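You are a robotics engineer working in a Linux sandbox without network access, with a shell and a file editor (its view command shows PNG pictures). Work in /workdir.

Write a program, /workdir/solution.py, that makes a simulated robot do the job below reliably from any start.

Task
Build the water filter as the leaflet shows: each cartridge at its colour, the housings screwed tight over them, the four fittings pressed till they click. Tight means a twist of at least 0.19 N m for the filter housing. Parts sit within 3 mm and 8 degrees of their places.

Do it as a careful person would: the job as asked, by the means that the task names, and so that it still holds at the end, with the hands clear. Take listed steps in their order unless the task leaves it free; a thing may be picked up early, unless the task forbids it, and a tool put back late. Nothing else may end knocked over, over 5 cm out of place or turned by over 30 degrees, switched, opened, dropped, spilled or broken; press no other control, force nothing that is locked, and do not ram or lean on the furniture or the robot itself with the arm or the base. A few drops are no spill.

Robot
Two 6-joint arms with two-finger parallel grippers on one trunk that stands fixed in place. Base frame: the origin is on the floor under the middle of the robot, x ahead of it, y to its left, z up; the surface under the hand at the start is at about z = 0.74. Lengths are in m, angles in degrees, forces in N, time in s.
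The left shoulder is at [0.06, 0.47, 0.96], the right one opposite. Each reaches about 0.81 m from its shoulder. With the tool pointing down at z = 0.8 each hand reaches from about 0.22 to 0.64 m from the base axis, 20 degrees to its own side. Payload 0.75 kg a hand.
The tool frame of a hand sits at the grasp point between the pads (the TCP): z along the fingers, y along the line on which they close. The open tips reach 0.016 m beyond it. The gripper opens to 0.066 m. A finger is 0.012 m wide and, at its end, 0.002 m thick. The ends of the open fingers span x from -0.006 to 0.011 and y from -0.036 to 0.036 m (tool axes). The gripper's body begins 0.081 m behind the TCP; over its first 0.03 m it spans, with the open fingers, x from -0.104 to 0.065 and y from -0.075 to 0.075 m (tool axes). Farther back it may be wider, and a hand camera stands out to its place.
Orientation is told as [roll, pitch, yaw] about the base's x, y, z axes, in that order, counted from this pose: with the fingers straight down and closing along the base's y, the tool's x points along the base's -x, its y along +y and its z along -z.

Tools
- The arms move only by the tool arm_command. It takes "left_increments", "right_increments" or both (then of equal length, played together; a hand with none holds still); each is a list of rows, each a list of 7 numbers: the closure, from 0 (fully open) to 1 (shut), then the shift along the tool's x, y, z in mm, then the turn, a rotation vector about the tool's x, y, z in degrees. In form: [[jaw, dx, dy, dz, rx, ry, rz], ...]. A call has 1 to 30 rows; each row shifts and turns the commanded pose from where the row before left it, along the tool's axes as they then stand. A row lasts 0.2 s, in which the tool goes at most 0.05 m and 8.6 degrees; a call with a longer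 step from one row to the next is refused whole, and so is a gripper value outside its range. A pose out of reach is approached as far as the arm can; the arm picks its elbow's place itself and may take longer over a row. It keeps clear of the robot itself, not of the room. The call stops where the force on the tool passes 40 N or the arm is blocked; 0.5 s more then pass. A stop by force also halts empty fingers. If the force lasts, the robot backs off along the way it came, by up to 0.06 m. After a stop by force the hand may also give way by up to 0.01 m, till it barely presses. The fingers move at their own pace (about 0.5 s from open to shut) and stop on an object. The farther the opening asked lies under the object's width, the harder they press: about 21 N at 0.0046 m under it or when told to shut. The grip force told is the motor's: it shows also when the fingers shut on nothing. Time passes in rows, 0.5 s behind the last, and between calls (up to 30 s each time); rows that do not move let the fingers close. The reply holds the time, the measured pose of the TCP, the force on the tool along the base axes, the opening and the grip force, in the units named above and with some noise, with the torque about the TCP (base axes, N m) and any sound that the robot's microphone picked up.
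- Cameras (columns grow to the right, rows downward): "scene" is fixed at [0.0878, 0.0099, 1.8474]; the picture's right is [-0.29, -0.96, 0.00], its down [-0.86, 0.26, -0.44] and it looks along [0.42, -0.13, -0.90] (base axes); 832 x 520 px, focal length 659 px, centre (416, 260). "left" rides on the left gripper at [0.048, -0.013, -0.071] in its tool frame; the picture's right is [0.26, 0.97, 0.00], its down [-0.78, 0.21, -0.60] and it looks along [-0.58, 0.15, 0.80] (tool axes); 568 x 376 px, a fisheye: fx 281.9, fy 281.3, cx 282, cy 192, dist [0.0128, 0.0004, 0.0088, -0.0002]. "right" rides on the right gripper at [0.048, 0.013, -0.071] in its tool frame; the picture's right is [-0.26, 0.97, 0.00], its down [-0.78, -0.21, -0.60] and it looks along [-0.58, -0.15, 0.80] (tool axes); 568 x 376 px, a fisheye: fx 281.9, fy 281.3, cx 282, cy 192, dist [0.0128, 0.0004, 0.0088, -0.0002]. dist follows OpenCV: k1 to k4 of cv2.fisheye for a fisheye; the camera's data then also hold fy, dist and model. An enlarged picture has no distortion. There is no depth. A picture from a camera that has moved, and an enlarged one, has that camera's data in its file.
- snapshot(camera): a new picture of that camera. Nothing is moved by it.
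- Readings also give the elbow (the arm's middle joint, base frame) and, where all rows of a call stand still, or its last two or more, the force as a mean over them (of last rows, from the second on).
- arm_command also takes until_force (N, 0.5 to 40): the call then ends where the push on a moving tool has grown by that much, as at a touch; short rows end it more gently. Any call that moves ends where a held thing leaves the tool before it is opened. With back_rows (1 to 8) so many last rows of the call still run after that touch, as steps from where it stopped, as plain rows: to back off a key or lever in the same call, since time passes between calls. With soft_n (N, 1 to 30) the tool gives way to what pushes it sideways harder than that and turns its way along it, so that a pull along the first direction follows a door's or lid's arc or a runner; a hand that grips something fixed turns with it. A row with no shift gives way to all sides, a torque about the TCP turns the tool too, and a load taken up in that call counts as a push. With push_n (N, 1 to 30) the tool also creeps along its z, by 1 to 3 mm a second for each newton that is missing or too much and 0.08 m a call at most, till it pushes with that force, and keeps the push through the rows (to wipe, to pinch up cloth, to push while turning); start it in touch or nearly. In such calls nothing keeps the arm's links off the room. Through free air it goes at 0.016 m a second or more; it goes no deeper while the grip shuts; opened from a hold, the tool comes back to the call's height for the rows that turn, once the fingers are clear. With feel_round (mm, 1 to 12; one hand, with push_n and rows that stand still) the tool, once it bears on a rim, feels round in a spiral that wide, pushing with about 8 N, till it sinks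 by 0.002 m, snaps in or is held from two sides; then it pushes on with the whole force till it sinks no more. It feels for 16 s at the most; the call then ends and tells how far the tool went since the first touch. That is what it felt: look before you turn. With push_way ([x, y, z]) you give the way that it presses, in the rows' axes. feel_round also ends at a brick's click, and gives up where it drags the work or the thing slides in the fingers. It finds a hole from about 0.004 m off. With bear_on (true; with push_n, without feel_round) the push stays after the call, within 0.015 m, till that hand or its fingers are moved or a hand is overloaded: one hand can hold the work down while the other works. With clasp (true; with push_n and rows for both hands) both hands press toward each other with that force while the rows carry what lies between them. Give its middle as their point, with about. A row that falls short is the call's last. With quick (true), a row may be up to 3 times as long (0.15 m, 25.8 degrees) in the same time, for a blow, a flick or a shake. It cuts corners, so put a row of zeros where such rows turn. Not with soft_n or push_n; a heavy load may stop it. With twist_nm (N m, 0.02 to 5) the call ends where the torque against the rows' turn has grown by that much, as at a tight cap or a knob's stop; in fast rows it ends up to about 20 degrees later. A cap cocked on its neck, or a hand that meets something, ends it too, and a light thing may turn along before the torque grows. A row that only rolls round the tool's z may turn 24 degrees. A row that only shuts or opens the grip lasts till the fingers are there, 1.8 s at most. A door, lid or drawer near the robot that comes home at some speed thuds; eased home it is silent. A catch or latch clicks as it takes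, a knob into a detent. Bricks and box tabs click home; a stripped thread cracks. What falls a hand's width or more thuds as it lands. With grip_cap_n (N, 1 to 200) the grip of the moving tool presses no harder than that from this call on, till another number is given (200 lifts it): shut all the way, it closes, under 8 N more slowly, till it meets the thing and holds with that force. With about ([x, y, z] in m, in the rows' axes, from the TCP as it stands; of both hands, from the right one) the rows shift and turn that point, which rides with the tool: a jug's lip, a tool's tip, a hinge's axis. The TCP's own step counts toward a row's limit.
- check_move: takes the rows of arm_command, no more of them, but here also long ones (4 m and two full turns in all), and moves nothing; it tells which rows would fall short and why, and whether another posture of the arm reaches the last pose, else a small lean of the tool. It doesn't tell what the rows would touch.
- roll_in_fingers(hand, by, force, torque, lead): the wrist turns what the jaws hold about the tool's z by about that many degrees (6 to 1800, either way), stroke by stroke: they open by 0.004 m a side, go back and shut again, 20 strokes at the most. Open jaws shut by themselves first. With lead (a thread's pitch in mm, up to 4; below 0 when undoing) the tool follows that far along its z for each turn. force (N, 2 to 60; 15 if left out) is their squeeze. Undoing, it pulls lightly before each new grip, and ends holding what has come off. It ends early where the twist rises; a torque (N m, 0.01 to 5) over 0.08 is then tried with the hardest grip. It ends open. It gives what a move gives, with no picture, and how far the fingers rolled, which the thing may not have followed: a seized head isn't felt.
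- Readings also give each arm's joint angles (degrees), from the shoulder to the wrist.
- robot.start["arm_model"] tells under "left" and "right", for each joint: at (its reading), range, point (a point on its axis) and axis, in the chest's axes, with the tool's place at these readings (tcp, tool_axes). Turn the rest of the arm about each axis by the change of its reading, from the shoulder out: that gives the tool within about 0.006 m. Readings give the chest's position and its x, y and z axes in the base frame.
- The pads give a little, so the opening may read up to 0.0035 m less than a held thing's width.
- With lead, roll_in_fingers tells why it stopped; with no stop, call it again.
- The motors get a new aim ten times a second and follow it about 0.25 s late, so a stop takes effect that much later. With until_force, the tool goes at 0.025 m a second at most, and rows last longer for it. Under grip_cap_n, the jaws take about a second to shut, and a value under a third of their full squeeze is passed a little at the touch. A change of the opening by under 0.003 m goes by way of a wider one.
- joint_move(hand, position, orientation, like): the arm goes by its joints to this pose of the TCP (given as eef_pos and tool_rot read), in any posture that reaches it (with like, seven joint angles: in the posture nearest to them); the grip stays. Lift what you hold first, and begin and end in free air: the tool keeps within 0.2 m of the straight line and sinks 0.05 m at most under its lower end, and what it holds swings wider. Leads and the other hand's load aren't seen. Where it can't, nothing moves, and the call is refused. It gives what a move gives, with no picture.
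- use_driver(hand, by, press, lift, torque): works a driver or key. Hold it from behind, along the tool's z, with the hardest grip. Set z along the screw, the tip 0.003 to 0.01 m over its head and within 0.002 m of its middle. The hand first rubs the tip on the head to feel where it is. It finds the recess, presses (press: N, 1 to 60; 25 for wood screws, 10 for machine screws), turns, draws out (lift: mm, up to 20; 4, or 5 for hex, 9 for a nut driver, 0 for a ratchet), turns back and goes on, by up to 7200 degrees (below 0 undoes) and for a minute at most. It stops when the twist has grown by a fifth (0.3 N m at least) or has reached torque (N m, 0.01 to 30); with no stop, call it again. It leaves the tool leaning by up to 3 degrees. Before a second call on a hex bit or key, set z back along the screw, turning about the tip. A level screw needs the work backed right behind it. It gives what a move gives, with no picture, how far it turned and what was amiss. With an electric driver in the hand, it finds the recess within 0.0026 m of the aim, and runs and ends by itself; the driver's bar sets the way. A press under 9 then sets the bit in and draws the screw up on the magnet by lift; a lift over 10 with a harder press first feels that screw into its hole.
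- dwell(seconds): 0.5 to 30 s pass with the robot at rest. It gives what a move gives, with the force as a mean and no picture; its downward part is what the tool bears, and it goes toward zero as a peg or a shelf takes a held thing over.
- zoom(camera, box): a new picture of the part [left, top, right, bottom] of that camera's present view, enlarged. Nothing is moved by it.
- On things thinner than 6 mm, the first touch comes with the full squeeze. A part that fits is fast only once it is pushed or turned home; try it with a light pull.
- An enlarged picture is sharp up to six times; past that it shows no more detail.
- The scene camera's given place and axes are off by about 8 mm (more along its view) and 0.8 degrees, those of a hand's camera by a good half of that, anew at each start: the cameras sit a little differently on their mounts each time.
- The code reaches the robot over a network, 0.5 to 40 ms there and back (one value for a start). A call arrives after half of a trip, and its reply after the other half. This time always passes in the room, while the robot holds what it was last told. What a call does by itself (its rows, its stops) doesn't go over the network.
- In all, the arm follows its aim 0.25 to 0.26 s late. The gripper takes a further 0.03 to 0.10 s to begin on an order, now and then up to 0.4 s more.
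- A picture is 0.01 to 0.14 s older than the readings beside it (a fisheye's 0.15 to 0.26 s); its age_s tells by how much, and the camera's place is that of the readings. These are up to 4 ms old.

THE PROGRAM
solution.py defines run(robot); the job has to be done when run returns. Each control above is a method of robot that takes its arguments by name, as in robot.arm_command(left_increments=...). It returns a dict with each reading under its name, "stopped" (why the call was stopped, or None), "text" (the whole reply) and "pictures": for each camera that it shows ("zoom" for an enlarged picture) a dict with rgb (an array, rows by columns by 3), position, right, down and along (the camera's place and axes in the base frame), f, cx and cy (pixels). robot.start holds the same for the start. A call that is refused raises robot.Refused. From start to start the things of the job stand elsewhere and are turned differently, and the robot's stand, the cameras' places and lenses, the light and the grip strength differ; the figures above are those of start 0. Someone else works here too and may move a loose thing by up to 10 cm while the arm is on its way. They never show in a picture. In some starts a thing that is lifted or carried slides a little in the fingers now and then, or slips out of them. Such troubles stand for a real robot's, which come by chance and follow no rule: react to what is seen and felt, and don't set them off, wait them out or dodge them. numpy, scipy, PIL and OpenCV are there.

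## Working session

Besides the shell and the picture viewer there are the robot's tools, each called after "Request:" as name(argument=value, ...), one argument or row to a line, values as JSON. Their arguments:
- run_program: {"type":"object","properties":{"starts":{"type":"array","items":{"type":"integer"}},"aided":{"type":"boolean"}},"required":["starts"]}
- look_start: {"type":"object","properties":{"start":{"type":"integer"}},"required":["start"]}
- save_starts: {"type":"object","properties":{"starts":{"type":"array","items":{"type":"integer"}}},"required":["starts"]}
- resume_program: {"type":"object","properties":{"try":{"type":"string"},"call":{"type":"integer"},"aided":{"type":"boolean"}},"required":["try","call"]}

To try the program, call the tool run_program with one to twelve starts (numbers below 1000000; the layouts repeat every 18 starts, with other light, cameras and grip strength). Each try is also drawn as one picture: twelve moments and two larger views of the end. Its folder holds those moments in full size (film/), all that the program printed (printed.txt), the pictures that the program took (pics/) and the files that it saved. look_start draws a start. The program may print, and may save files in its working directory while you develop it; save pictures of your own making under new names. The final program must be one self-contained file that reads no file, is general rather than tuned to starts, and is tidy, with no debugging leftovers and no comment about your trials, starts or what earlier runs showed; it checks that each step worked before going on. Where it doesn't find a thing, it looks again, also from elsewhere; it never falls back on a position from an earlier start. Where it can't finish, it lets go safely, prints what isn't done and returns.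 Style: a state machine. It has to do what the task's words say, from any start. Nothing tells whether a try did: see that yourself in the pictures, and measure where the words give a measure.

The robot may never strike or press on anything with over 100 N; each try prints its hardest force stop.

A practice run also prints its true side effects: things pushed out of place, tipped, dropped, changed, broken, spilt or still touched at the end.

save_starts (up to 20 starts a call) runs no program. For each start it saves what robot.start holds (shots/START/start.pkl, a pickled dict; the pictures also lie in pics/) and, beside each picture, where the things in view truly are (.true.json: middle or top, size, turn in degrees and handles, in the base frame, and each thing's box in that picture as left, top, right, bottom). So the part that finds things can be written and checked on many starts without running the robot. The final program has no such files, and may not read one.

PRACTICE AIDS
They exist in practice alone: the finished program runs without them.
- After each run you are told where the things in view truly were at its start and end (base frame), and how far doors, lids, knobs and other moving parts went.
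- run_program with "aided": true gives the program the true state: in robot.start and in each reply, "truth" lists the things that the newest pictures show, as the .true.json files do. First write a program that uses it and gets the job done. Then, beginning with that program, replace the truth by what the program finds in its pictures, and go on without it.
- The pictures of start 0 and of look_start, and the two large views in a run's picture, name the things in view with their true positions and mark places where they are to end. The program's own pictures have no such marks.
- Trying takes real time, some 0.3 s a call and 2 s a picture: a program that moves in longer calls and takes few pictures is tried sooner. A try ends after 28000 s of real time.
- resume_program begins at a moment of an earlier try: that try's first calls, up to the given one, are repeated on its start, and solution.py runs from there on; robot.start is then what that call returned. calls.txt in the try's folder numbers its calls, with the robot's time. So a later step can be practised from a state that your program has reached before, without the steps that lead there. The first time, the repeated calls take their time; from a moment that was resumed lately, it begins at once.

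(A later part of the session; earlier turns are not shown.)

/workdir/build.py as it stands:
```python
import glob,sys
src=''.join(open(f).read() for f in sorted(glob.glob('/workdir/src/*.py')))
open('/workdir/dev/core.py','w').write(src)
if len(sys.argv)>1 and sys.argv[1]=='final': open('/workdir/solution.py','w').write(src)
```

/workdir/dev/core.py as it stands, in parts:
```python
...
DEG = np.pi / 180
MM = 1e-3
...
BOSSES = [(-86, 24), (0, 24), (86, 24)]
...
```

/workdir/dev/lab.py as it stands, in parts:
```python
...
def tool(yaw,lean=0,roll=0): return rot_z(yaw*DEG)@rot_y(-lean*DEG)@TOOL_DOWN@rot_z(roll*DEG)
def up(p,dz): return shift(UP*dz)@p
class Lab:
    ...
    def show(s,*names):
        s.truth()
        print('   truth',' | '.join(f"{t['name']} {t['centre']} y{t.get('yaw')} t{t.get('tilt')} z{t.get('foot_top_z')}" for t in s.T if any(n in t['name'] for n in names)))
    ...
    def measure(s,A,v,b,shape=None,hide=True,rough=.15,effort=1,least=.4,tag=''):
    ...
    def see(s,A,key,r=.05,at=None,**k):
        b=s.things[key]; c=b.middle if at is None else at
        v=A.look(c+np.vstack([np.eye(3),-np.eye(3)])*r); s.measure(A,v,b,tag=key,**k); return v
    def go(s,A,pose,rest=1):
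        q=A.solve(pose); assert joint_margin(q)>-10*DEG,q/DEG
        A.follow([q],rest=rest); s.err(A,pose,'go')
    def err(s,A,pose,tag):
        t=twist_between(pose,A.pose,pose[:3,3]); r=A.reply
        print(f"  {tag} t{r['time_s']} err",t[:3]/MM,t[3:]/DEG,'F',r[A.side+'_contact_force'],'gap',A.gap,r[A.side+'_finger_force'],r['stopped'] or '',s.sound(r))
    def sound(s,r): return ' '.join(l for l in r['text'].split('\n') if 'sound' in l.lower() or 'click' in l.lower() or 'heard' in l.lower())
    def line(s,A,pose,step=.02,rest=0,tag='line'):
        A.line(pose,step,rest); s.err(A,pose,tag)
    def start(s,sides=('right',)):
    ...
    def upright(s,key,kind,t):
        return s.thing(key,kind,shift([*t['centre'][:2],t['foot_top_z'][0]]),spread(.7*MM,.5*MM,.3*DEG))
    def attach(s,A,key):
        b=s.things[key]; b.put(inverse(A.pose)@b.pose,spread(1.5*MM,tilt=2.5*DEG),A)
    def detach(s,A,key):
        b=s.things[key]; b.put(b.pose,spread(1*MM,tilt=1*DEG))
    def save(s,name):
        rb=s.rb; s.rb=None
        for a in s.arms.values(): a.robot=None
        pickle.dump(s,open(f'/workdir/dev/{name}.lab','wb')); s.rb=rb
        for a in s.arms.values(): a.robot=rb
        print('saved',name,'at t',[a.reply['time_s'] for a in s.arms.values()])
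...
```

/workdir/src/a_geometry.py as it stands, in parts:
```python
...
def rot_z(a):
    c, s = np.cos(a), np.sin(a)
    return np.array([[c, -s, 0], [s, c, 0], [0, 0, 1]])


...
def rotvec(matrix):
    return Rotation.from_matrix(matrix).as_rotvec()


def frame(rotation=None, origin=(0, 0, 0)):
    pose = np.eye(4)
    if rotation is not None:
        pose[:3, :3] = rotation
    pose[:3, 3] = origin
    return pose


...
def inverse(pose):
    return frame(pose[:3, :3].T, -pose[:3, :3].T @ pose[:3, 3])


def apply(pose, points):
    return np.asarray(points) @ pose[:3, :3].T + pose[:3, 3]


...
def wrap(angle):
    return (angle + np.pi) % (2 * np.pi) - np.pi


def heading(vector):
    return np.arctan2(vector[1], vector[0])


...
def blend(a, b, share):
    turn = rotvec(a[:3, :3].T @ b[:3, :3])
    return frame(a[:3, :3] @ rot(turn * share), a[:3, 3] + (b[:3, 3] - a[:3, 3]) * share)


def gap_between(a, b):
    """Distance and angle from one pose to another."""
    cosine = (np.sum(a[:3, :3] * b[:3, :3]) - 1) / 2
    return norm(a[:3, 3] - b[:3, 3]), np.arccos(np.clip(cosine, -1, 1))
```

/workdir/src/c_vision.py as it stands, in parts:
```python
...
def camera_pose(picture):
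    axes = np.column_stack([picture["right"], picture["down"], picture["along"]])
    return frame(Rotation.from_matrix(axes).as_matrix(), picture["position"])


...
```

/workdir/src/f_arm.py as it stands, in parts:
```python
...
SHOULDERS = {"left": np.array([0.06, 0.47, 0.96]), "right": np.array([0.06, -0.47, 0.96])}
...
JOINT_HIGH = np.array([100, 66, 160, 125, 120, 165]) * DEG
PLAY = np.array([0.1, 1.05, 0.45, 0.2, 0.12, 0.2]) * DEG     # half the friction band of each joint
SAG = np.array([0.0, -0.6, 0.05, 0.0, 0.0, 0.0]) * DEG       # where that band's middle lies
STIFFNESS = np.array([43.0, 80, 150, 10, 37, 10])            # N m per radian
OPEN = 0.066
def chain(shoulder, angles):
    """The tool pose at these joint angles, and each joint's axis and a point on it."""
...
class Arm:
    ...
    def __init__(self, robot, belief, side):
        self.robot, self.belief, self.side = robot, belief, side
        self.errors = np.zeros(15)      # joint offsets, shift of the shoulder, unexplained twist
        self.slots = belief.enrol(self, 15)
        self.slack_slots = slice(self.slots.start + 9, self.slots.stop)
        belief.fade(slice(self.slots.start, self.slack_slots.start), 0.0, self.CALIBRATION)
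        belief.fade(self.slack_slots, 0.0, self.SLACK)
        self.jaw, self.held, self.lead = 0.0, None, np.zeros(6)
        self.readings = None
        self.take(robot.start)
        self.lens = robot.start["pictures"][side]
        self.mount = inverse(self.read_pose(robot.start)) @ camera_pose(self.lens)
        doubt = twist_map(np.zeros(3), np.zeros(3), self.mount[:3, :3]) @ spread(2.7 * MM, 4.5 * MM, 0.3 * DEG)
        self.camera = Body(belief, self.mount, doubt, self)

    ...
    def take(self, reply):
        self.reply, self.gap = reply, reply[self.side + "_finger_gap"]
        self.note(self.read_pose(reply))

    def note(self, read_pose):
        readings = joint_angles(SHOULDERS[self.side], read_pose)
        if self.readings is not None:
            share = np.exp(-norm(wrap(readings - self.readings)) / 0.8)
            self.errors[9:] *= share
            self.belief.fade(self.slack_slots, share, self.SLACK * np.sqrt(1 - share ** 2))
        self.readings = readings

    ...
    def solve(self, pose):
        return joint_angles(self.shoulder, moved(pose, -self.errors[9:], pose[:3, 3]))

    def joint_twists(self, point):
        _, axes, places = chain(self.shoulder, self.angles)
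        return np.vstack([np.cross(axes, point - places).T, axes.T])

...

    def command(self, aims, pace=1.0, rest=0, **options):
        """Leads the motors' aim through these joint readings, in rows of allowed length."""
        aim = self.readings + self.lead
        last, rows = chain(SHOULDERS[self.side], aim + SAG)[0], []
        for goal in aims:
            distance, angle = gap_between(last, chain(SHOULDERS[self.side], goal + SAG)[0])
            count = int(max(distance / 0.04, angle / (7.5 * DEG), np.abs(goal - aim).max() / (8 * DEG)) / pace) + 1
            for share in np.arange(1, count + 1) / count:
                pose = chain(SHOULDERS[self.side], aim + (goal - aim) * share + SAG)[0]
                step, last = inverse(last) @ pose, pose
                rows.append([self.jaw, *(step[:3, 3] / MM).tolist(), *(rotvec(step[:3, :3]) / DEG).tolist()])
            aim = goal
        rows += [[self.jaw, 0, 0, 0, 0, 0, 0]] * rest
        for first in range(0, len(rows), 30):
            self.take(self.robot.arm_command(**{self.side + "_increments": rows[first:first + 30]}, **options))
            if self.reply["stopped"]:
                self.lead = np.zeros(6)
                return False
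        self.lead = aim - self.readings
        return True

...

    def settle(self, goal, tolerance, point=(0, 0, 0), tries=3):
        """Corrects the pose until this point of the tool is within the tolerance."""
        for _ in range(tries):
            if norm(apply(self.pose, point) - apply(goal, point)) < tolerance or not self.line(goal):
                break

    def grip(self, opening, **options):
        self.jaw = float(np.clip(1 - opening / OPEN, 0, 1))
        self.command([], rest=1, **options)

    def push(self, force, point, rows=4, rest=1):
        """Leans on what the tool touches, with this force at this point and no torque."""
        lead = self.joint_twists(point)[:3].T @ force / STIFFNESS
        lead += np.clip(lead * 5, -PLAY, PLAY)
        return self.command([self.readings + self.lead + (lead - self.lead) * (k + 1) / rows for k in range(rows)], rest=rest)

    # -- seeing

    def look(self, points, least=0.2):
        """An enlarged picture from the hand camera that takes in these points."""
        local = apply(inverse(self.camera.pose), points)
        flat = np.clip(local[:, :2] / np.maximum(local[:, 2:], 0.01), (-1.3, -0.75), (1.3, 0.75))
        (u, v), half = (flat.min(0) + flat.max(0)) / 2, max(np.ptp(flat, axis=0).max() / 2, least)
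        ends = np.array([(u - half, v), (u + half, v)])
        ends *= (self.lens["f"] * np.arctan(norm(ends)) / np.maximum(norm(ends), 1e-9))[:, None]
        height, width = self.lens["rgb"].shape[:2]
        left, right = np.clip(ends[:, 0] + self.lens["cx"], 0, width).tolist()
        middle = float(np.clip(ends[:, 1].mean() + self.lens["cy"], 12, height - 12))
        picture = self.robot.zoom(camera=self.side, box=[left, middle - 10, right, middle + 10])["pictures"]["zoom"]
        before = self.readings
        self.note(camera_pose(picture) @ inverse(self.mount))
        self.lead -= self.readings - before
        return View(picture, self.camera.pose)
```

Request:
run_program(
  starts=[0],
  aided=true,
)

```text
start 0: the program ran to its end; ended at 32 s after 24 calls; force stops 0; side effects: wf base is still touched; picture: runs/010_start0/film.png
truly, at the start (base frame, m): filter base middle [0.417, -0.107, 0.778], turned 19.0 degrees; sediment cartridge middle [0.359, 0.043, 0.795], turned -155.0 degrees; carbon cartridge middle [0.497, 0.166, 0.795], turned 13.0 degrees; fine cartridge middle [0.569, 0.124, 0.795], turned 22.0 degrees; filter housing middle [0.45, -0.27, 0.804], turned 97.0 degrees; filter housing middle [0.53, -0.4, 0.804], turned -90.0 degrees; filter housing middle [0.738, -0.334, 0.795], turned 111.0 degrees; vent stopper middle [0.296, 0.081, 0.754], turned -150.0 degrees; tap knob middle [0.528, -0.297, 0.758], turned -172.0 degrees; inlet elbow middle [0.651, 0.129, 0.757], turned -102.0 degrees; spout middle [0.365, -0.357, 0.759], turned 12.0 degrees; folded teal t-shirt middle [0.423, -0.558, 0.771], turned -89.0 degrees; folded teal t-shirt middle [0.416, -0.553, 0.75], turned -91.0 degrees; red long-sleeved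 top middle [0.55, 0.298, 0.768], its own corners (two of the hem, then the upper outer ends) [[0.563, 0.214, 0.744], [0.519, 0.223, 0.741], [0.477, 0.302, 0.755], [0.548, 0.358, 0.755]], the middle of its top edge [0.469, 0.319, 0.753], 15% lying open; water filter parts board middle [0.48, -0.12, 0.752], turned -90.0 degrees; yellow t-shirt middle [0.643, -0.545, 0.769], its own corners (two of the hem, then the upper outer ends) [[0.692, -0.565, 0.742], [0.626, -0.56, 0.741], [0.558, -0.565, 0.741], [0.709, -0.507, 0.741]], the middle of its top edge [0.589, -0.53, 0.762], 20% lying open
truly, at the end (base frame, m): filter base middle [0.42, -0.1, 0.783], turned 18.0 degrees; sediment cartridge middle [0.359, 0.043, 0.795], turned -155.0 degrees; carbon cartridge middle [0.497, 0.166, 0.795], turned 13.0 degrees; fine cartridge middle [0.569, 0.124, 0.795], turned 22.0 degrees; filter housing middle [0.45, -0.27, 0.804], turned 97.0 degrees; filter housing middle [0.53, -0.4, 0.804], turned -90.0 degrees; filter housing middle [0.738, -0.334, 0.795], turned 111.0 degrees; vent stopper middle [0.296, 0.081, 0.754], turned -150.0 degrees; tap knob middle [0.528, -0.297, 0.758], turned -172.0 degrees; inlet elbow middle [0.652, 0.129, 0.757], turned -102.0 degrees; spout middle [0.365, -0.357, 0.759], turned 12.0 degrees; water filter parts board middle [0.48, -0.12, 0.752], turned -90.0 degrees; red long-sleeved top middle [0.55, 0.298, 0.768], its own corners (two of the hem, then the upper outer ends) [[0.563, 0.214, 0.744], [0.519, 0.223, 0.741], [0.477, 0.302, 0.755], [0.548, 0.358, 0.755]], the middle of its top edge [0.469, 0.319, 0.753], 15% lying open; water filter leaflet middle [0.855, -0.047, 0.873], turned -78.0 degrees
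go t7.0 err [-0.26  0.26 -1.88] [ 0.03 -0.07  0.22] F [6.0, 3.6, -0.3] gap 0.0658 0.1  
   see base sup 0.85 n 629 strain 1.5 [-0.87 -0.14 -0.2 ] [-0.4  -0.01 -0.04]
  go t14.6 err [ 0.56  0.61 -2.07] [-0.24 -0.02 -0.14] F [-3.9, -5.7, 0.5] gap 0.0658 0.2  
   see base sup 0.84 n 576 strain 2.2 [-0.2   2.17  1.54] [ 0.23 -0.08  0.03]
errors [-1.66  0.16  0.11  4.3   0.73 -2.21] [ 2.06 -2.55 -0.45]
  go t17.9 err [ 0.24  1.54 -2.98] [-0.29  0.08 -0.23] F [-6.4, -8.0, -0.7] gap 0.0658 0.1  
   see base sup 0.85 n 628 strain 1.9 [-0.24 -1.08 -0.75] [-0.21  0.04  0.13]
saved cal0 at t [0.0, 17.9]
  line t19.4 err [ 0.87  0.56 -3.07] [-0.29  0.32  0.22] F [1.3, 2.4, 1.6] gap 0.0658 0.0  
  line t20.5 err [-0.69 -2.15 -3.92] [-0.51  0.52  0.3 ] F [1.7, 1.5, 12.9] gap 0.0658 0.1  
  settled t23.2 err [ 0.5  -0.44 -1.55] [-0.11  0.15 -0.21] F [-7.1, -9.4, 5.7] gap 0.0658 0.1  
  shut t24.6 err [ 0.38  0.39 -1.44] [-0.26  0.32 -0.18] F [-7.2, -9.0, 4.5] gap 0.0478 20.8  
saved grip0 at t [0.0, 24.6]
  pull 3 t25.8 err [ 0.47  0.32 -1.22] [-0.29  0.42 -0.27] F [-5.5, -7.5, -14.4] gap 0.0478 20.7  
       [-4.94, -6.43, -13.39] [0.26, -0.14, 0.07] [ 0.   -2.17 -0.75  0.2   0.15 -0.  ] [-0.03  0.04 -0.13  0.06  0.17  0.03]
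  pull 6 t26.9 err [ 0.39  0.83 -0.91] [-0.2   0.45 -0.27] F [-1.9, -4.3, -18.5] gap 0.0478 20.8  
       [-2.79, -4.12, -16.87] [0.23, 0.01, 0.1] [ 0.   -3.28 -1.06  0.27  0.17 -0.  ] [-0.02  0.04 -0.19  0.16  0.19 -0.01]
  pull 9 t28.0 err [1.15 2.32 0.41] [ 0.15  0.36 -0.36] F [-1.4, -3.0, -20.7] gap 0.0476 21.1  
       [-1.02, -1.81, -19.76] [0.34, -0.1, 0.0] [ 0.   -4.4  -1.36  0.3   0.2  -0.  ] [-0.04  0.01 -0.42  0.33  0.12 -0.  ]
  pull 12 t29.1 err [2.11 4.24 3.32] [ 0.51  0.26 -0.23] F [1.9, 1.8, -21.9] gap 0.0476 20.9  
       [0.91, 0.54, -21.5] [0.27, -0.05, 0.03] [ 0.   -5.52 -1.66  0.34  0.22 -0.01] [-0.04 -0.08 -0.85  0.52  0.31 -0.21]
   see base sup 0.78 n 504 strain 3.0 [1.27 4.35 3.11] [ 2.45  0.56 -0.15]
  pull 15 t30.6 err [2.28 4.76 3.39] [ 0.64  0.19 -0.23] F [5.2, 5.6, -22.5] gap 0.0476 20.9  
       [5.78, 6.45, -22.69] [0.27, -0.04, 0.06] [ 0.   -6.63 -1.96  0.37  0.25 -0.01] [-0.02 -0.06 -0.93  0.56  0.23 -0.21]
  pull 18 t31.6 err [3.73 6.66 6.18] [ 0.9   0.08 -0.3 ] F [2.7, 3.8, -6.4] gap 0.0478 20.9 stopped in row 3 (right hand): the arm was blocked; the commanded pose is now the measured one 
       [6.44, 7.98, -23.25] [-0.14, -0.02, -0.03] [ 0.   -7.75 -2.27  0.4   0.27 -0.01] [-0.03 -0.03 -1.57  0.65  0.58 -0.19]
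```

```bash
cd /workdir
python3 - <<'EOF'
s=open('src/f_arm.py').read()
s=s.replace('''PLAY = np.array([0.1, 1.05, 0.45, 0.2, 0.12, 0.2]) * DEG     # half the friction band of each joint
SAG = np.array([0.0, -0.6, 0.05, 0.0, 0.0, 0.0]) * DEG       # where that band's middle lies
''','''FRICTION_LEAD = np.array([[-0.1, -1.3, -0.45, -0.2, -0.12, -0.2], [0.1, 0.3, 0.45, 0.2, 0.12, 0.2]]) * DEG
''')
s=s.replace('''        self.jaw, self.held, self.lead = 0.0, None, np.zeros(6)
        self.readings = None
        self.take(robot.start)
''','''        self.jaw, self.held, self.readings = 0.0, None, None
        self.take(robot.start)
        self.aim = self.readings                # what the motors were last told
        self.leads = FRICTION_LEAD.copy()       # aim less reading, as a joint moves back or forth
''')
a=s.index("    def command("); b=s.index("    def settle(")
s=s[:a]+'''    def command(self, aims, rest=0, **options):
        """Leads the motors' aim through these joint readings, in rows of allowed length."""
        shoulder, rows = SHOULDERS[self.side], []
        last = chain(shoulder, self.aim)[0]
        for goal in aims:
            distance, angle = gap_between(last, chain(shoulder, goal)[0])
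            count = int(max(distance / 0.04, angle / (7.5 * DEG), np.abs(goal - self.aim).max() / (8 * DEG))) + 1
            for share in np.arange(1, count + 1) / count:
                pose = chain(shoulder, self.aim + (goal - self.aim) * share)[0]
                step, last = inverse(last) @ pose, pose
                rows.append([self.jaw, *(step[:3, 3] / MM).tolist(), *(rotvec(step[:3, :3]) / DEG).tolist()])
            self.aim = goal
        rows += [[self.jaw, 0, 0, 0, 0, 0, 0]] * rest
        for first in range(0, len(rows), 30):
            self.take(self.robot.arm_command(**{self.side + "_increments": rows[first:first + 30]}, **options))
            if self.reply["stopped"]:
                self.aim = self.readings
                return False
        return True

    def follow(self, path, rest=0, careful=False, free=True):
        """Moves through true joint angles; careful takes up the joints' play before it starts."""
        here, aims, ways = self.readings, [], np.zeros(6)
        lead = np.clip(self.aim - here, *self.leads)
        for goal in np.array(path) - self.errors[:6]:
            ways = np.where(np.abs(goal - here) > 0.06 * DEG, np.sign(goal - here), ways)
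            lead = np.select([ways < 0, ways > 0], self.leads, lead)
            if careful and not aims and np.abs(here + lead - self.aim).max() > 0.4 * DEG:
                aims.append(here + lead)
            aims.append(goal + lead)
            here = goal
        arrived = self.command(aims, rest)
        if arrived and free:
            short = np.clip(here - self.readings, -0.6 * DEG, 0.6 * DEG) * np.abs(ways)
            self.leads += short * np.where([ways < 0, ways > 0], 0.75, 0.25)
            self.leads.sort(0)
        return arrived

    def line(self, goal, step=0.02, rest=0, free=True):
        """Moves straight to the pose, about this far in each row."""
        start = self.pose
        distance, angle = gap_between(start, goal)
        count = int(max(distance / step, angle / (6 * DEG))) + 1
        return self.follow([self.solve(blend(start, goal, (k + 1) / count)) for k in range(count)], rest, True, free)

'''+s[b:]
a=s.index("    def push("); b=s.index("    # -- seeing")
s=s[:a]+'''    def push(self, force, point, rows=4, rest=1):
        """Leans on what the tool touches, with this force at this point and no torque."""
        lead = self.joint_twists(point)[:3].T @ force / STIFFNESS
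        goal = self.readings + lead + np.clip(self.leads.mean(0) + 5 * lead, *self.leads)
        return self.command([self.aim + (goal - self.aim) * (k + 1) / rows for k in range(rows)], rest)

'''+s[b:]
s=s.replace('''        before = self.readings
        self.note(camera_pose(picture) @ inverse(self.mount))
        self.lead -= self.readings - before
''','''        self.note(camera_pose(picture) @ inverse(self.mount))
''')
open('src/f_arm.py','w').write(s)
s=open('dev/lab.py').read()
s=s.replace("def line(s,A,pose,step=.02,rest=0,tag='line'):\n        A.line(pose,step,rest)","def line(s,A,pose,step=.02,rest=0,tag='line',free=True):\n        A.line(pose,step,rest,free)")
s=s.replace("    def save(s,name):",'''    def grasp(s,key,R,h):
        b=s.things[key]; c=apply(b.pose,np.array([0,0,h])*MM); return frame(R,c-R@[.0035,0,.013])
    def pick(s,A,key,R,h,lift=.06,rough=.15):
        G=s.grasp(key,R,h); s.go(A,up(G,.055)); s.see(A,key,.06,rough=rough); G=s.grasp(key,R,h)
        s.line(A,up(G,.012)); s.line(A,G,.006); A.grip(0); s.err(A,G,'shut'); s.attach(A,key)
        s.line(A,up(G,lift),rest=1); s.see(A,key,.06,rough=rough)
    def seat(s,place,h,R=None): return s.things['base'].pose@frame(R,np.array([*place,h])*MM)
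    def hold_for(s,key,target,yaw=None):
        b=s.things[key]; T=target@inverse(b.local)
        if yaw is not None: T=target@frame(rot_z(yaw))@inverse(b.local)
        return T
    def spin_for(s,A,key,target,az):
        T=s.hold_for(key,target); return wrap(az*DEG-heading(-T[:3,0]+T[:3,2]))
    def save(s,name):''')
open('dev/lab.py','w').write(s)
EOF
python3 build.py; cat > solution.py <<'EOF'
import sys; sys.path.insert(0,'/workdir/dev')
from lab import *
def run(robot):
    L=Lab(robot); L.start(); A=L.arms['right']; base=L.things['base']
    L.upright('c','cartridge',[t for t in L.T if 'sediment' in t['name']][0])
    L.upright('h','housing',[t for t in L.T if 'housing' in t['name']][0])
    L.go(A,frame(tool(58,25),[.36,0,.95]))
    L.pick(A,'c',tool(60,20),72,.075)
    S=L.seat(BOSSES[0],9.7); sp=L.spin_for(A,'c',S,50); T=lambda:L.hold_for('c',L.seat(BOSSES[0],9.7),sp)
    L.go(A,up(T(),.04)); v=L.see(A,'base',.11); L.measure(A,v,L.things['c'],tag='c')
    L.line(A,up(T(),.021)); L.line(A,up(T(),.006),.005,free=False); L.line(A,up(T(),-.004),.004,free=False)
    L.detach(A,'c'); A.grip(OPEN); L.line(A,up(A.pose,.06),rest=1); L.see(A,'c',.07); print((inverse(base.pose)@L.things['c'].pose)[:3,2:]/MM); L.show('sedi','base')
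    L.go(A,frame(tool(27,0),[.45,-.27,.95]))
    L.pick(A,'h',tool(27,0),88,.15)
    S=L.seat(BOSSES[0],2); sp=L.spin_for(A,'h',S,50); T=lambda:L.hold_for('h',L.seat(BOSSES[0],2),sp)
    L.go(A,up(T(),.115)); v=L.see(A,'base',.13); L.measure(A,v,L.things['h'],tag='h')
    L.line(A,up(T(),.07)); L.line(A,up(T(),.03),rest=1); v=L.see(A,'base',.11); L.measure(A,v,L.things['h'],tag='h')
    L.line(A,up(T(),.012),.006); L.line(A,up(T(),.002),.004,free=False); L.line(A,up(T(),-.004),.004,free=False); L.show('housing','base'); L.save('h0'); print(A.leads/DEG)
    r=robot.roll_in_fingers(hand='right',by=720,force=20,torque=0.25,lead=2); print(r['text']); L.show('housing','base')
EOF
```

```text
(no output)
```

Request:
run_program(
  starts=[0],
  aided=true,
)

```text
start 0: the program ran to its end; ended at 114 s after 45 calls; force stops 0; side effects: none; picture: runs/011_start0/film.png
truly, at the start (base frame, m): filter base middle [0.417, -0.107, 0.778], turned 19.0 degrees; sediment cartridge middle [0.359, 0.043, 0.795], turned -155.0 degrees; carbon cartridge middle [0.497, 0.166, 0.795], turned 13.0 degrees; fine cartridge middle [0.569, 0.124, 0.795], turned 22.0 degrees; filter housing middle [0.45, -0.27, 0.804], turned 97.0 degrees; filter housing middle [0.53, -0.4, 0.804], turned -90.0 degrees; filter housing middle [0.738, -0.334, 0.795], turned 111.0 degrees; vent stopper middle [0.296, 0.081, 0.754], turned -150.0 degrees; tap knob middle [0.528, -0.297, 0.758], turned -172.0 degrees; inlet elbow middle [0.651, 0.129, 0.757], turned -102.0 degrees; spout middle [0.365, -0.357, 0.759], turned 12.0 degrees; folded teal t-shirt middle [0.423, -0.558, 0.771], turned -89.0 degrees; folded teal t-shirt middle [0.416, -0.553, 0.75], turned -91.0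 degrees; red long-sleeved top middle [0.55, 0.298, 0.768], its own corners (two of the hem, then the upper outer ends) [[0.563, 0.214, 0.744], [0.519, 0.223, 0.741], [0.477, 0.302, 0.755], [0.548, 0.358, 0.755]], the middle of its top edge [0.469, 0.319, 0.753], 15% lying open; water filter parts board middle [0.48, -0.12, 0.752], turned -90.0 degrees; yellow t-shirt middle [0.643, -0.545, 0.769], its own corners (two of the hem, then the upper outer ends) [[0.692, -0.565, 0.742], [0.626, -0.56, 0.741], [0.558, -0.565, 0.741], [0.709, -0.507, 0.741]], the middle of its top edge [0.589, -0.53, 0.762], 20% lying open
truly, at the end (base frame, m): filter base middle [0.417, -0.107, 0.778], turned 18.0 degrees; sediment cartridge middle [0.328, -0.11, 0.838], turned -164.0 degrees; carbon cartridge middle [0.497, 0.166, 0.795], turned 13.0 degrees; fine cartridge middle [0.569, 0.124, 0.795], turned 23.0 degrees; filter housing middle [0.328, -0.111, 0.842], turned 106.0 degrees; filter housing middle [0.53, -0.4, 0.804], turned -90.0 degrees; filter housing middle [0.738, -0.334, 0.795], turned 111.0 degrees; vent stopper middle [0.296, 0.081, 0.754], turned -150.0 degrees; tap knob middle [0.528, -0.297, 0.758], turned -172.0 degrees; inlet elbow middle [0.652, 0.129, 0.757], turned -102.0 degrees; spout middle [0.366, -0.357, 0.759], turned 12.0 degrees; water filter parts board middle [0.48, -0.12, 0.752], turned -90.0 degrees; red long-sleeved top middle [0.55, 0.298, 0.768], its own corners (two of the hem, then the upper outer ends) [[0.563, 0.214, 0.744], [0.519, 0.223, 0.741], [0.477, 0.302, 0.755], [0.548, 0.358, 0.755]], the middle of its top edge [0.469, 0.319, 0.753], 15% lying open
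.3] gap 0.0551 21.0  
  line t43.6 err [ 0.56  0.51 -0.32] [0.09 0.16 0.28] F [0.0, -0.1, -4.9] gap 0.0551 21.3  
   see h sup 0.88 n 690 strain 0.7 [ 0.42 -0.59 -0.68] [ 0.02 -0.04 -0.  ]
  go t45.9 err [0.28 0.99 0.42] [-0.61 -0.27 -0.13] F [-4.2, -7.3, -4.1] gap 0.0551 20.7  
   see base sup 0.88 n 164 strain 1.0 [0.42 0.41 0.42] [ 0.07 -0.07 -0.08]
   see h sup 0.77 n 526 strain 0.4 [-0.03 -0.01  0.  ] [-0.02  0.03 -0.01]
  line t47.5 err [-0.01  0.47  0.26] [ 0.16 -0.12  0.25] F [0.6, 1.3, 2.3] gap 0.0551 21.0  
  line t48.8 err [ 0.34 -0.01  0.1 ] [-0.   -0.04 -0.05] F [1.0, 1.8, 2.0] gap 0.0551 20.7  
   see base sup 0.88 n 266 strain 0.8 [-0.17  0.3  -0.15] [ 0.06 -0.02 -0.02]
   see h sup 0.86 n 436 strain 0.3 [ 0.   -0.02 -0.03] [-0.02  0.02 -0.01]
  line t50.4 err [ 0.32 -1.68  0.45] [ 0.02 -0.22 -0.29] F [0.4, 0.9, 0.5] gap 0.0551 20.9  
  line t51.5 err [ 0.02 -0.41  5.62] [ 0.15 -0.09 -0.24] F [-3.9, -2.0, 10.4] gap 0.0551 21.5  
  line t52.9 err [-1.79  2.24  9.46] [ 0.44 -0.09  0.22] F [-6.3, -1.3, 15.4] gap 0.0554 21.6  
   truth filter base [0.417, -0.107, 0.779] y19.0 t1 z[0.747, 0.811] | filter housing [0.326, -0.11, 0.843] y120.0 t1 z[0.787, 0.9] | filter housing [0.53, -0.4, 0.804] y-90.0 t0 z[0.749, 0.86] | filter housing [0.738, -0.334, 0.795] y111.0 t0 z[0.74, 0.851]
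saved h0 at t [0.0, 52.9]
[[-0.28 -1.81 -0.26  0.51 -0.2  -0.34]
 [-0.16  0.43  0.36  0.52 -0.12 -0.27]]
time_s: 113.8
left_eef_pos: [0.3955, 0.605, 0.9643]
left_tool_rot: [-0.9, 1.8, 0.1]
left_contact_force: [0.1, 0.0, 0.5]
left_mean force: [-0.04, 0.17, -0.2]
left_wrist_torque: [0.02, -0.01, 0.0]
left_finger_gap: 0.0661
left_finger_force: 0.1
left_joint angles: [-22.0, 4.4, 0.0, 103.1, 0.2, 74.5, -22.0]
left_elbow: [0.1374, 0.4999, 1.2541]
right_eef_pos: [0.3347, -0.1039, 0.9032]
right_tool_rot: [2.8, -0.7, -119.7]
right_contact_force: [-0.4, -0.8, 0.0]
right_mean force: [-0.34, 0.19, 1.29]
right_wrist_torque: [0.09, -0.14, 0.03]
right_finger_gap: 0.066
right_finger_force: 0.0
right_joint angles: [54.4, 24.5, 0.0, 86.2, -3.1, 69.8, 175.2]
right_elbow: [0.1637, -0.3241, 1.2064]
chest position: [-0.0001, -0.0, 0.96]
chest axes: [[1.0, 0.0, 0.0], [0.0, 1.0, 0.0], [0.0, 0.0, 1.0]]
fingers rolled: 383.0
strokes: 5
   truth filter base [0.417, -0.107, 0.778] y18.0 t0 z[0.749, 0.808] | filter housing [0.328, -0.111, 0.842] y106.0 t0 z[0.787, 0.898] | filter housing [0.53, -0.4, 0.804] y-90.0 t0 z[0.749, 0.86] | filter housing [0.738, -0.334, 0.795] y111.0 t0 z[0.74, 0.851]
```

```bash
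cd /workdir && tail -n +8 runs/011_start0/printed.txt | cut -c1-330 | grep -v '^left\|^chest' | head -44
```

```text
errors [-1.64  0.17  0.16  4.33  0.72 -2.18] [ 2.2  -2.38 -0.16]
  go t18.3 err [-0.09 -0.68 -2.13] [-0.35  0.01 -0.18] F [-4.0, -6.9, -1.2] gap 0.0658 0.1  
  go t19.4 err [ 0.3  -0.13 -2.39] [-0.03 -0.05  0.14] F [-4.0, -8.6, -0.5] gap 0.0658 0.1  
   see c sup 0.69 n 400 strain 2.1 [ 0.05  0.3  -2.41] [-0.36  0.26 -0.02]
  line t21.1 err [-0.37 -0.06  0.86] [-0.27  0.06  0.24] F [1.2, 1.5, 2.5] gap 0.0658 0.0  
  line t22.3 err [-0.16  0.17 -2.61] [-0.22  0.18 -0.13] F [1.9, 1.9, 2.3] gap 0.0658 0.1  
  shut t23.7 err [-0.24 -0.13 -3.69] [-0.18  0.26 -0.21] F [-1.2, -4.2, 2.3] gap 0.0375 21.3  
  line t25.4 err [-0.51 -0.47 -8.36] [-0.46  0.6  -0.08] F [-0.4, -0.7, -4.7] gap 0.0375 21.1  
   see c sup 0.77 n 359 strain 1.0 [-0.84 -1.15  0.04] [ 0.3  -0.31  0.  ]
  go t27.6 err [-0.17 -1.    1.42] [ 0.08 -0.34  0.37] F [4.0, 6.2, -1.7] gap 0.0375 21.2  
   see base sup 0.81 n 245 strain 0.6 [ 0.26 -0.3   0.18] [ 0.01 -0.05 -0.05]
   see c sup 0.90 n 262 strain 0.7 [-0.04 -0.05 -0.05] [ 0.02 -0.08 -0.02]
  line t29.0 err [ 0.88 -0.02  4.71] [ 0.66 -0.27 -0.41] F [1.0, 1.7, 2.5] gap 0.0375 20.9  
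  line t30.4 err [0.4  0.71 1.79] [ 0.14 -0.11 -0.3 ] F [-0.7, 1.7, 3.2] gap 0.0375 21.2  
  line t31.5 err [0.03 1.93 5.24] [ 0.43 -0.29  0.13] F [-4.3, 0.3, 8.6] gap 0.0375 21.0  
  line t33.9 err [0.49 0.96 0.82] [ 0.08 -0.01  0.15] F [0.5, -0.5, -4.2] gap 0.0659 0.1  
   see c sup 0.67 n 289 strain 2.2 [ 1.99 -1.02 -0.86] [-0.09 -1.07  0.08]
[[-23.47 -82.79]
 [  1.4   24.61]
 [999.72  10.21]]
   truth filter base [0.417, -0.107, 0.778] y19.0 t0 z[0.749, 0.808] | sediment cartridge [0.328, -0.112, 0.838] y-164.0 t0 z[0.792, 0.884]
  go t36.1 err [-1.73  1.49  2.12] [ 0.52 -0.14  0.03] F [-7.1, -3.2, -1.0] gap 0.0659 0.0  
  go t37.2 err [-0.06  1.66  0.33] [0.34 0.07 0.02] F [0.7, 1.0, 3.0] gap 0.0659 0.2  
   see h sup 0.82 n 717 strain 2.6 [-2.01 -1.49  1.21] [-0.32 -0.13 -0.12]
  line t38.8 err [-0.   -0.85 -1.56] [-0.04 -0.09 -0.08] F [-0.7, -0.6, 1.3] gap 0.0659 0.1  
  line t39.7 err [ 0.65 -0.8   0.9 ] [-0.21  0.16 -0.04] F [1.0, 0.8, 2.8] gap 0.0659 0.0  
  shut t41.1 err [ 0.56 -0.63  0.49] [-0.17  0.07 -0.06] F [1.2, 1.0, 7.3] gap 0.0551 21.0  
  line t43.6 err [ 0.56  0.51 -0.32] [0.09 0.16 0.28] F [0.0, -0.1, -4.9] gap 0.0551 21.3  
   see h sup 0.88 n 690 strain 0.7 [ 0.42 -0.59 -0.68] [ 0.02 -0.04 -0.  ]
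  go t45.9 err [0.28 0.99 0.42] [-0.61 -0.27 -0.13] F [-4.2, -7.3, -4.1] gap 0.0551 20.7  
   see base sup 0.88 n 164 strain 1.0 [0.42 0.41 0.42] [ 0.07 -0.07 -0.08]
   see h sup 0.77 n 526 strain 0.4 [-0.03 -0.01  0.  ] [-0.02  0.03 -0.01]
  line t47.5 err [-0.01  0.47  0.26] [ 0.16 -0.12  0.25] F [0.6, 1.3, 2.3] gap 0.0551 21.0  
  line t48.8 err [ 0.34 -0.01  0.1 ] [-0.   -0.04 -0.05] F [1.0, 1.8, 2.0] gap 0.0551 20.7  
   see base sup 0.88 n 266 strain 0.8 [-0.17  0.3  -0.15] [ 0.06 -0.02 -0.02]
   see h sup 0.86 n 436 strain 0.3 [ 0.   -0.02 -0.03] [-0.02  0.02 -0.01]
  line t50.4 err [ 0.32 -1.68  0.45] [ 0.02 -0.22 -0.29] F [0.4, 0.9, 0.5] gap 0.0551 20.9  
  line t51.5 err [ 0.02 -0.41  5.62] [ 0.15 -0.09 -0.24] F [-3.9, -2.0, 10.4] gap 0.0551 21.5  
  line t52.9 err [-1.79  2.24  9.46] [ 0.44 -0.09  0.22] F [-6.3, -1.3, 15.4] gap 0.0554 21.6  
   truth filter base [0.417, -0.107, 0.779] y19.0 t1 z[0.747, 0.811] | filter housing [0.326, -0.11, 0.843] y120.0 t1 z[0.787, 0.9] | filter housing [0.53, -0.4, 0.804] y-90.0 t0 z[0.749, 0.86] | filter housing [0.738, -0.334, 0.795] y111.0 t0 z[0.74, 0.851]
saved h0 at t [0.0, 52.9]
[[-0.28 -1.81 -0.26  0.51 -0.2  -0.34]
 [-0.16  0.43  0.36  0.52 -0.12 -0.27]]
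time_s: 113.8
```

```bash
cd /workdir; ls; wc -l src/* dev/*.py; cat build.py; cat solution.py
```

```text
build.py
dev
mont.py
pics
runs
shots
solution.py
src
start0
   120 src/a_geometry.py
   129 src/b_shape.py
   209 src/c_vision.py
    96 src/d_parts.py
    65 src/e_belief.py
   198 src/f_arm.py
   817 dev/core.py
    25 dev/crops.py
    26 dev/data.py
    24 dev/fit_base.py
    26 dev/fit_cal.py
    55 dev/fit_finger.py
    56 dev/fit_kin.py
    32 dev/fit_kin2.py
    53 dev/fit_parts.py
    72 dev/kin.py
    80 dev/lab.py
    37 dev/shapefit.py
  2120 total
import glob,sys
src=''.join(open(f).read() for f in sorted(glob.glob('/workdir/src/*.py')))
open('/workdir/dev/core.py','w').write(src)
if len(sys.argv)>1 and sys.argv[1]=='final': open('/workdir/solution.py','w').write(src)
import sys; sys.path.insert(0,'/workdir/dev')
from lab import *
def run(robot):
    L=Lab(robot); L.start(); A=L.arms['right']; base=L.things['base']
    L.upright('c','cartridge',[t for t in L.T if 'sediment' in t['name']][0])
    L.upright('h','housing',[t for t in L.T if 'housing' in t['name']][0])
    L.go(A,frame(tool(58,25),[.36,0,.95]))
    L.pick(A,'c',tool(60,20),72,.075)
    S=L.seat(BOSSES[0],9.7); sp=L.spin_for(A,'c',S,50); T=lambda:L.hold_for('c',L.seat(BOSSES[0],9.7),sp)
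    L.go(A,up(T(),.04)); v=L.see(A,'base',.11); L.measure(A,v,L.things['c'],tag='c')
    L.line(A,up(T(),.021)); L.line(A,up(T(),.006),.005,free=False); L.line(A,up(T(),-.004),.004,free=False)
    L.detach(A,'c'); A.grip(OPEN); L.line(A,up(A.pose,.06),rest=1); L.see(A,'c',.07); print((inverse(base.pose)@L.things['c'].pose)[:3,2:]/MM); L.show('sedi','base')
    L.go(A,frame(tool(27,0),[.45,-.27,.95]))
    L.pick(A,'h',tool(27,0),88,.15)
    S=L.seat(BOSSES[0],2); sp=L.spin_for(A,'h',S,50); T=lambda:L.hold_for('h',L.seat(BOSSES[0],2),sp)
    L.go(A,up(T(),.115)); v=L.see(A,'base',.13); L.measure(A,v,L.things['h'],tag='h')
    L.line(A,up(T(),.07)); L.line(A,up(T(),.03),rest=1); v=L.see(A,'base',.11); L.measure(A,v,L.things['h'],tag='h')
    L.line(A,up(T(),.012),.006); L.line(A,up(T(),.002),.004,free=False); L.line(A,up(T(),-.004),.004,free=False); L.show('housing','base'); L.save('h0'); print(A.leads/DEG)
    r=robot.roll_in_fingers(hand='right',by=720,force=20,torque=0.25,lead=2); print(r['text']); L.show('housing','base')
```

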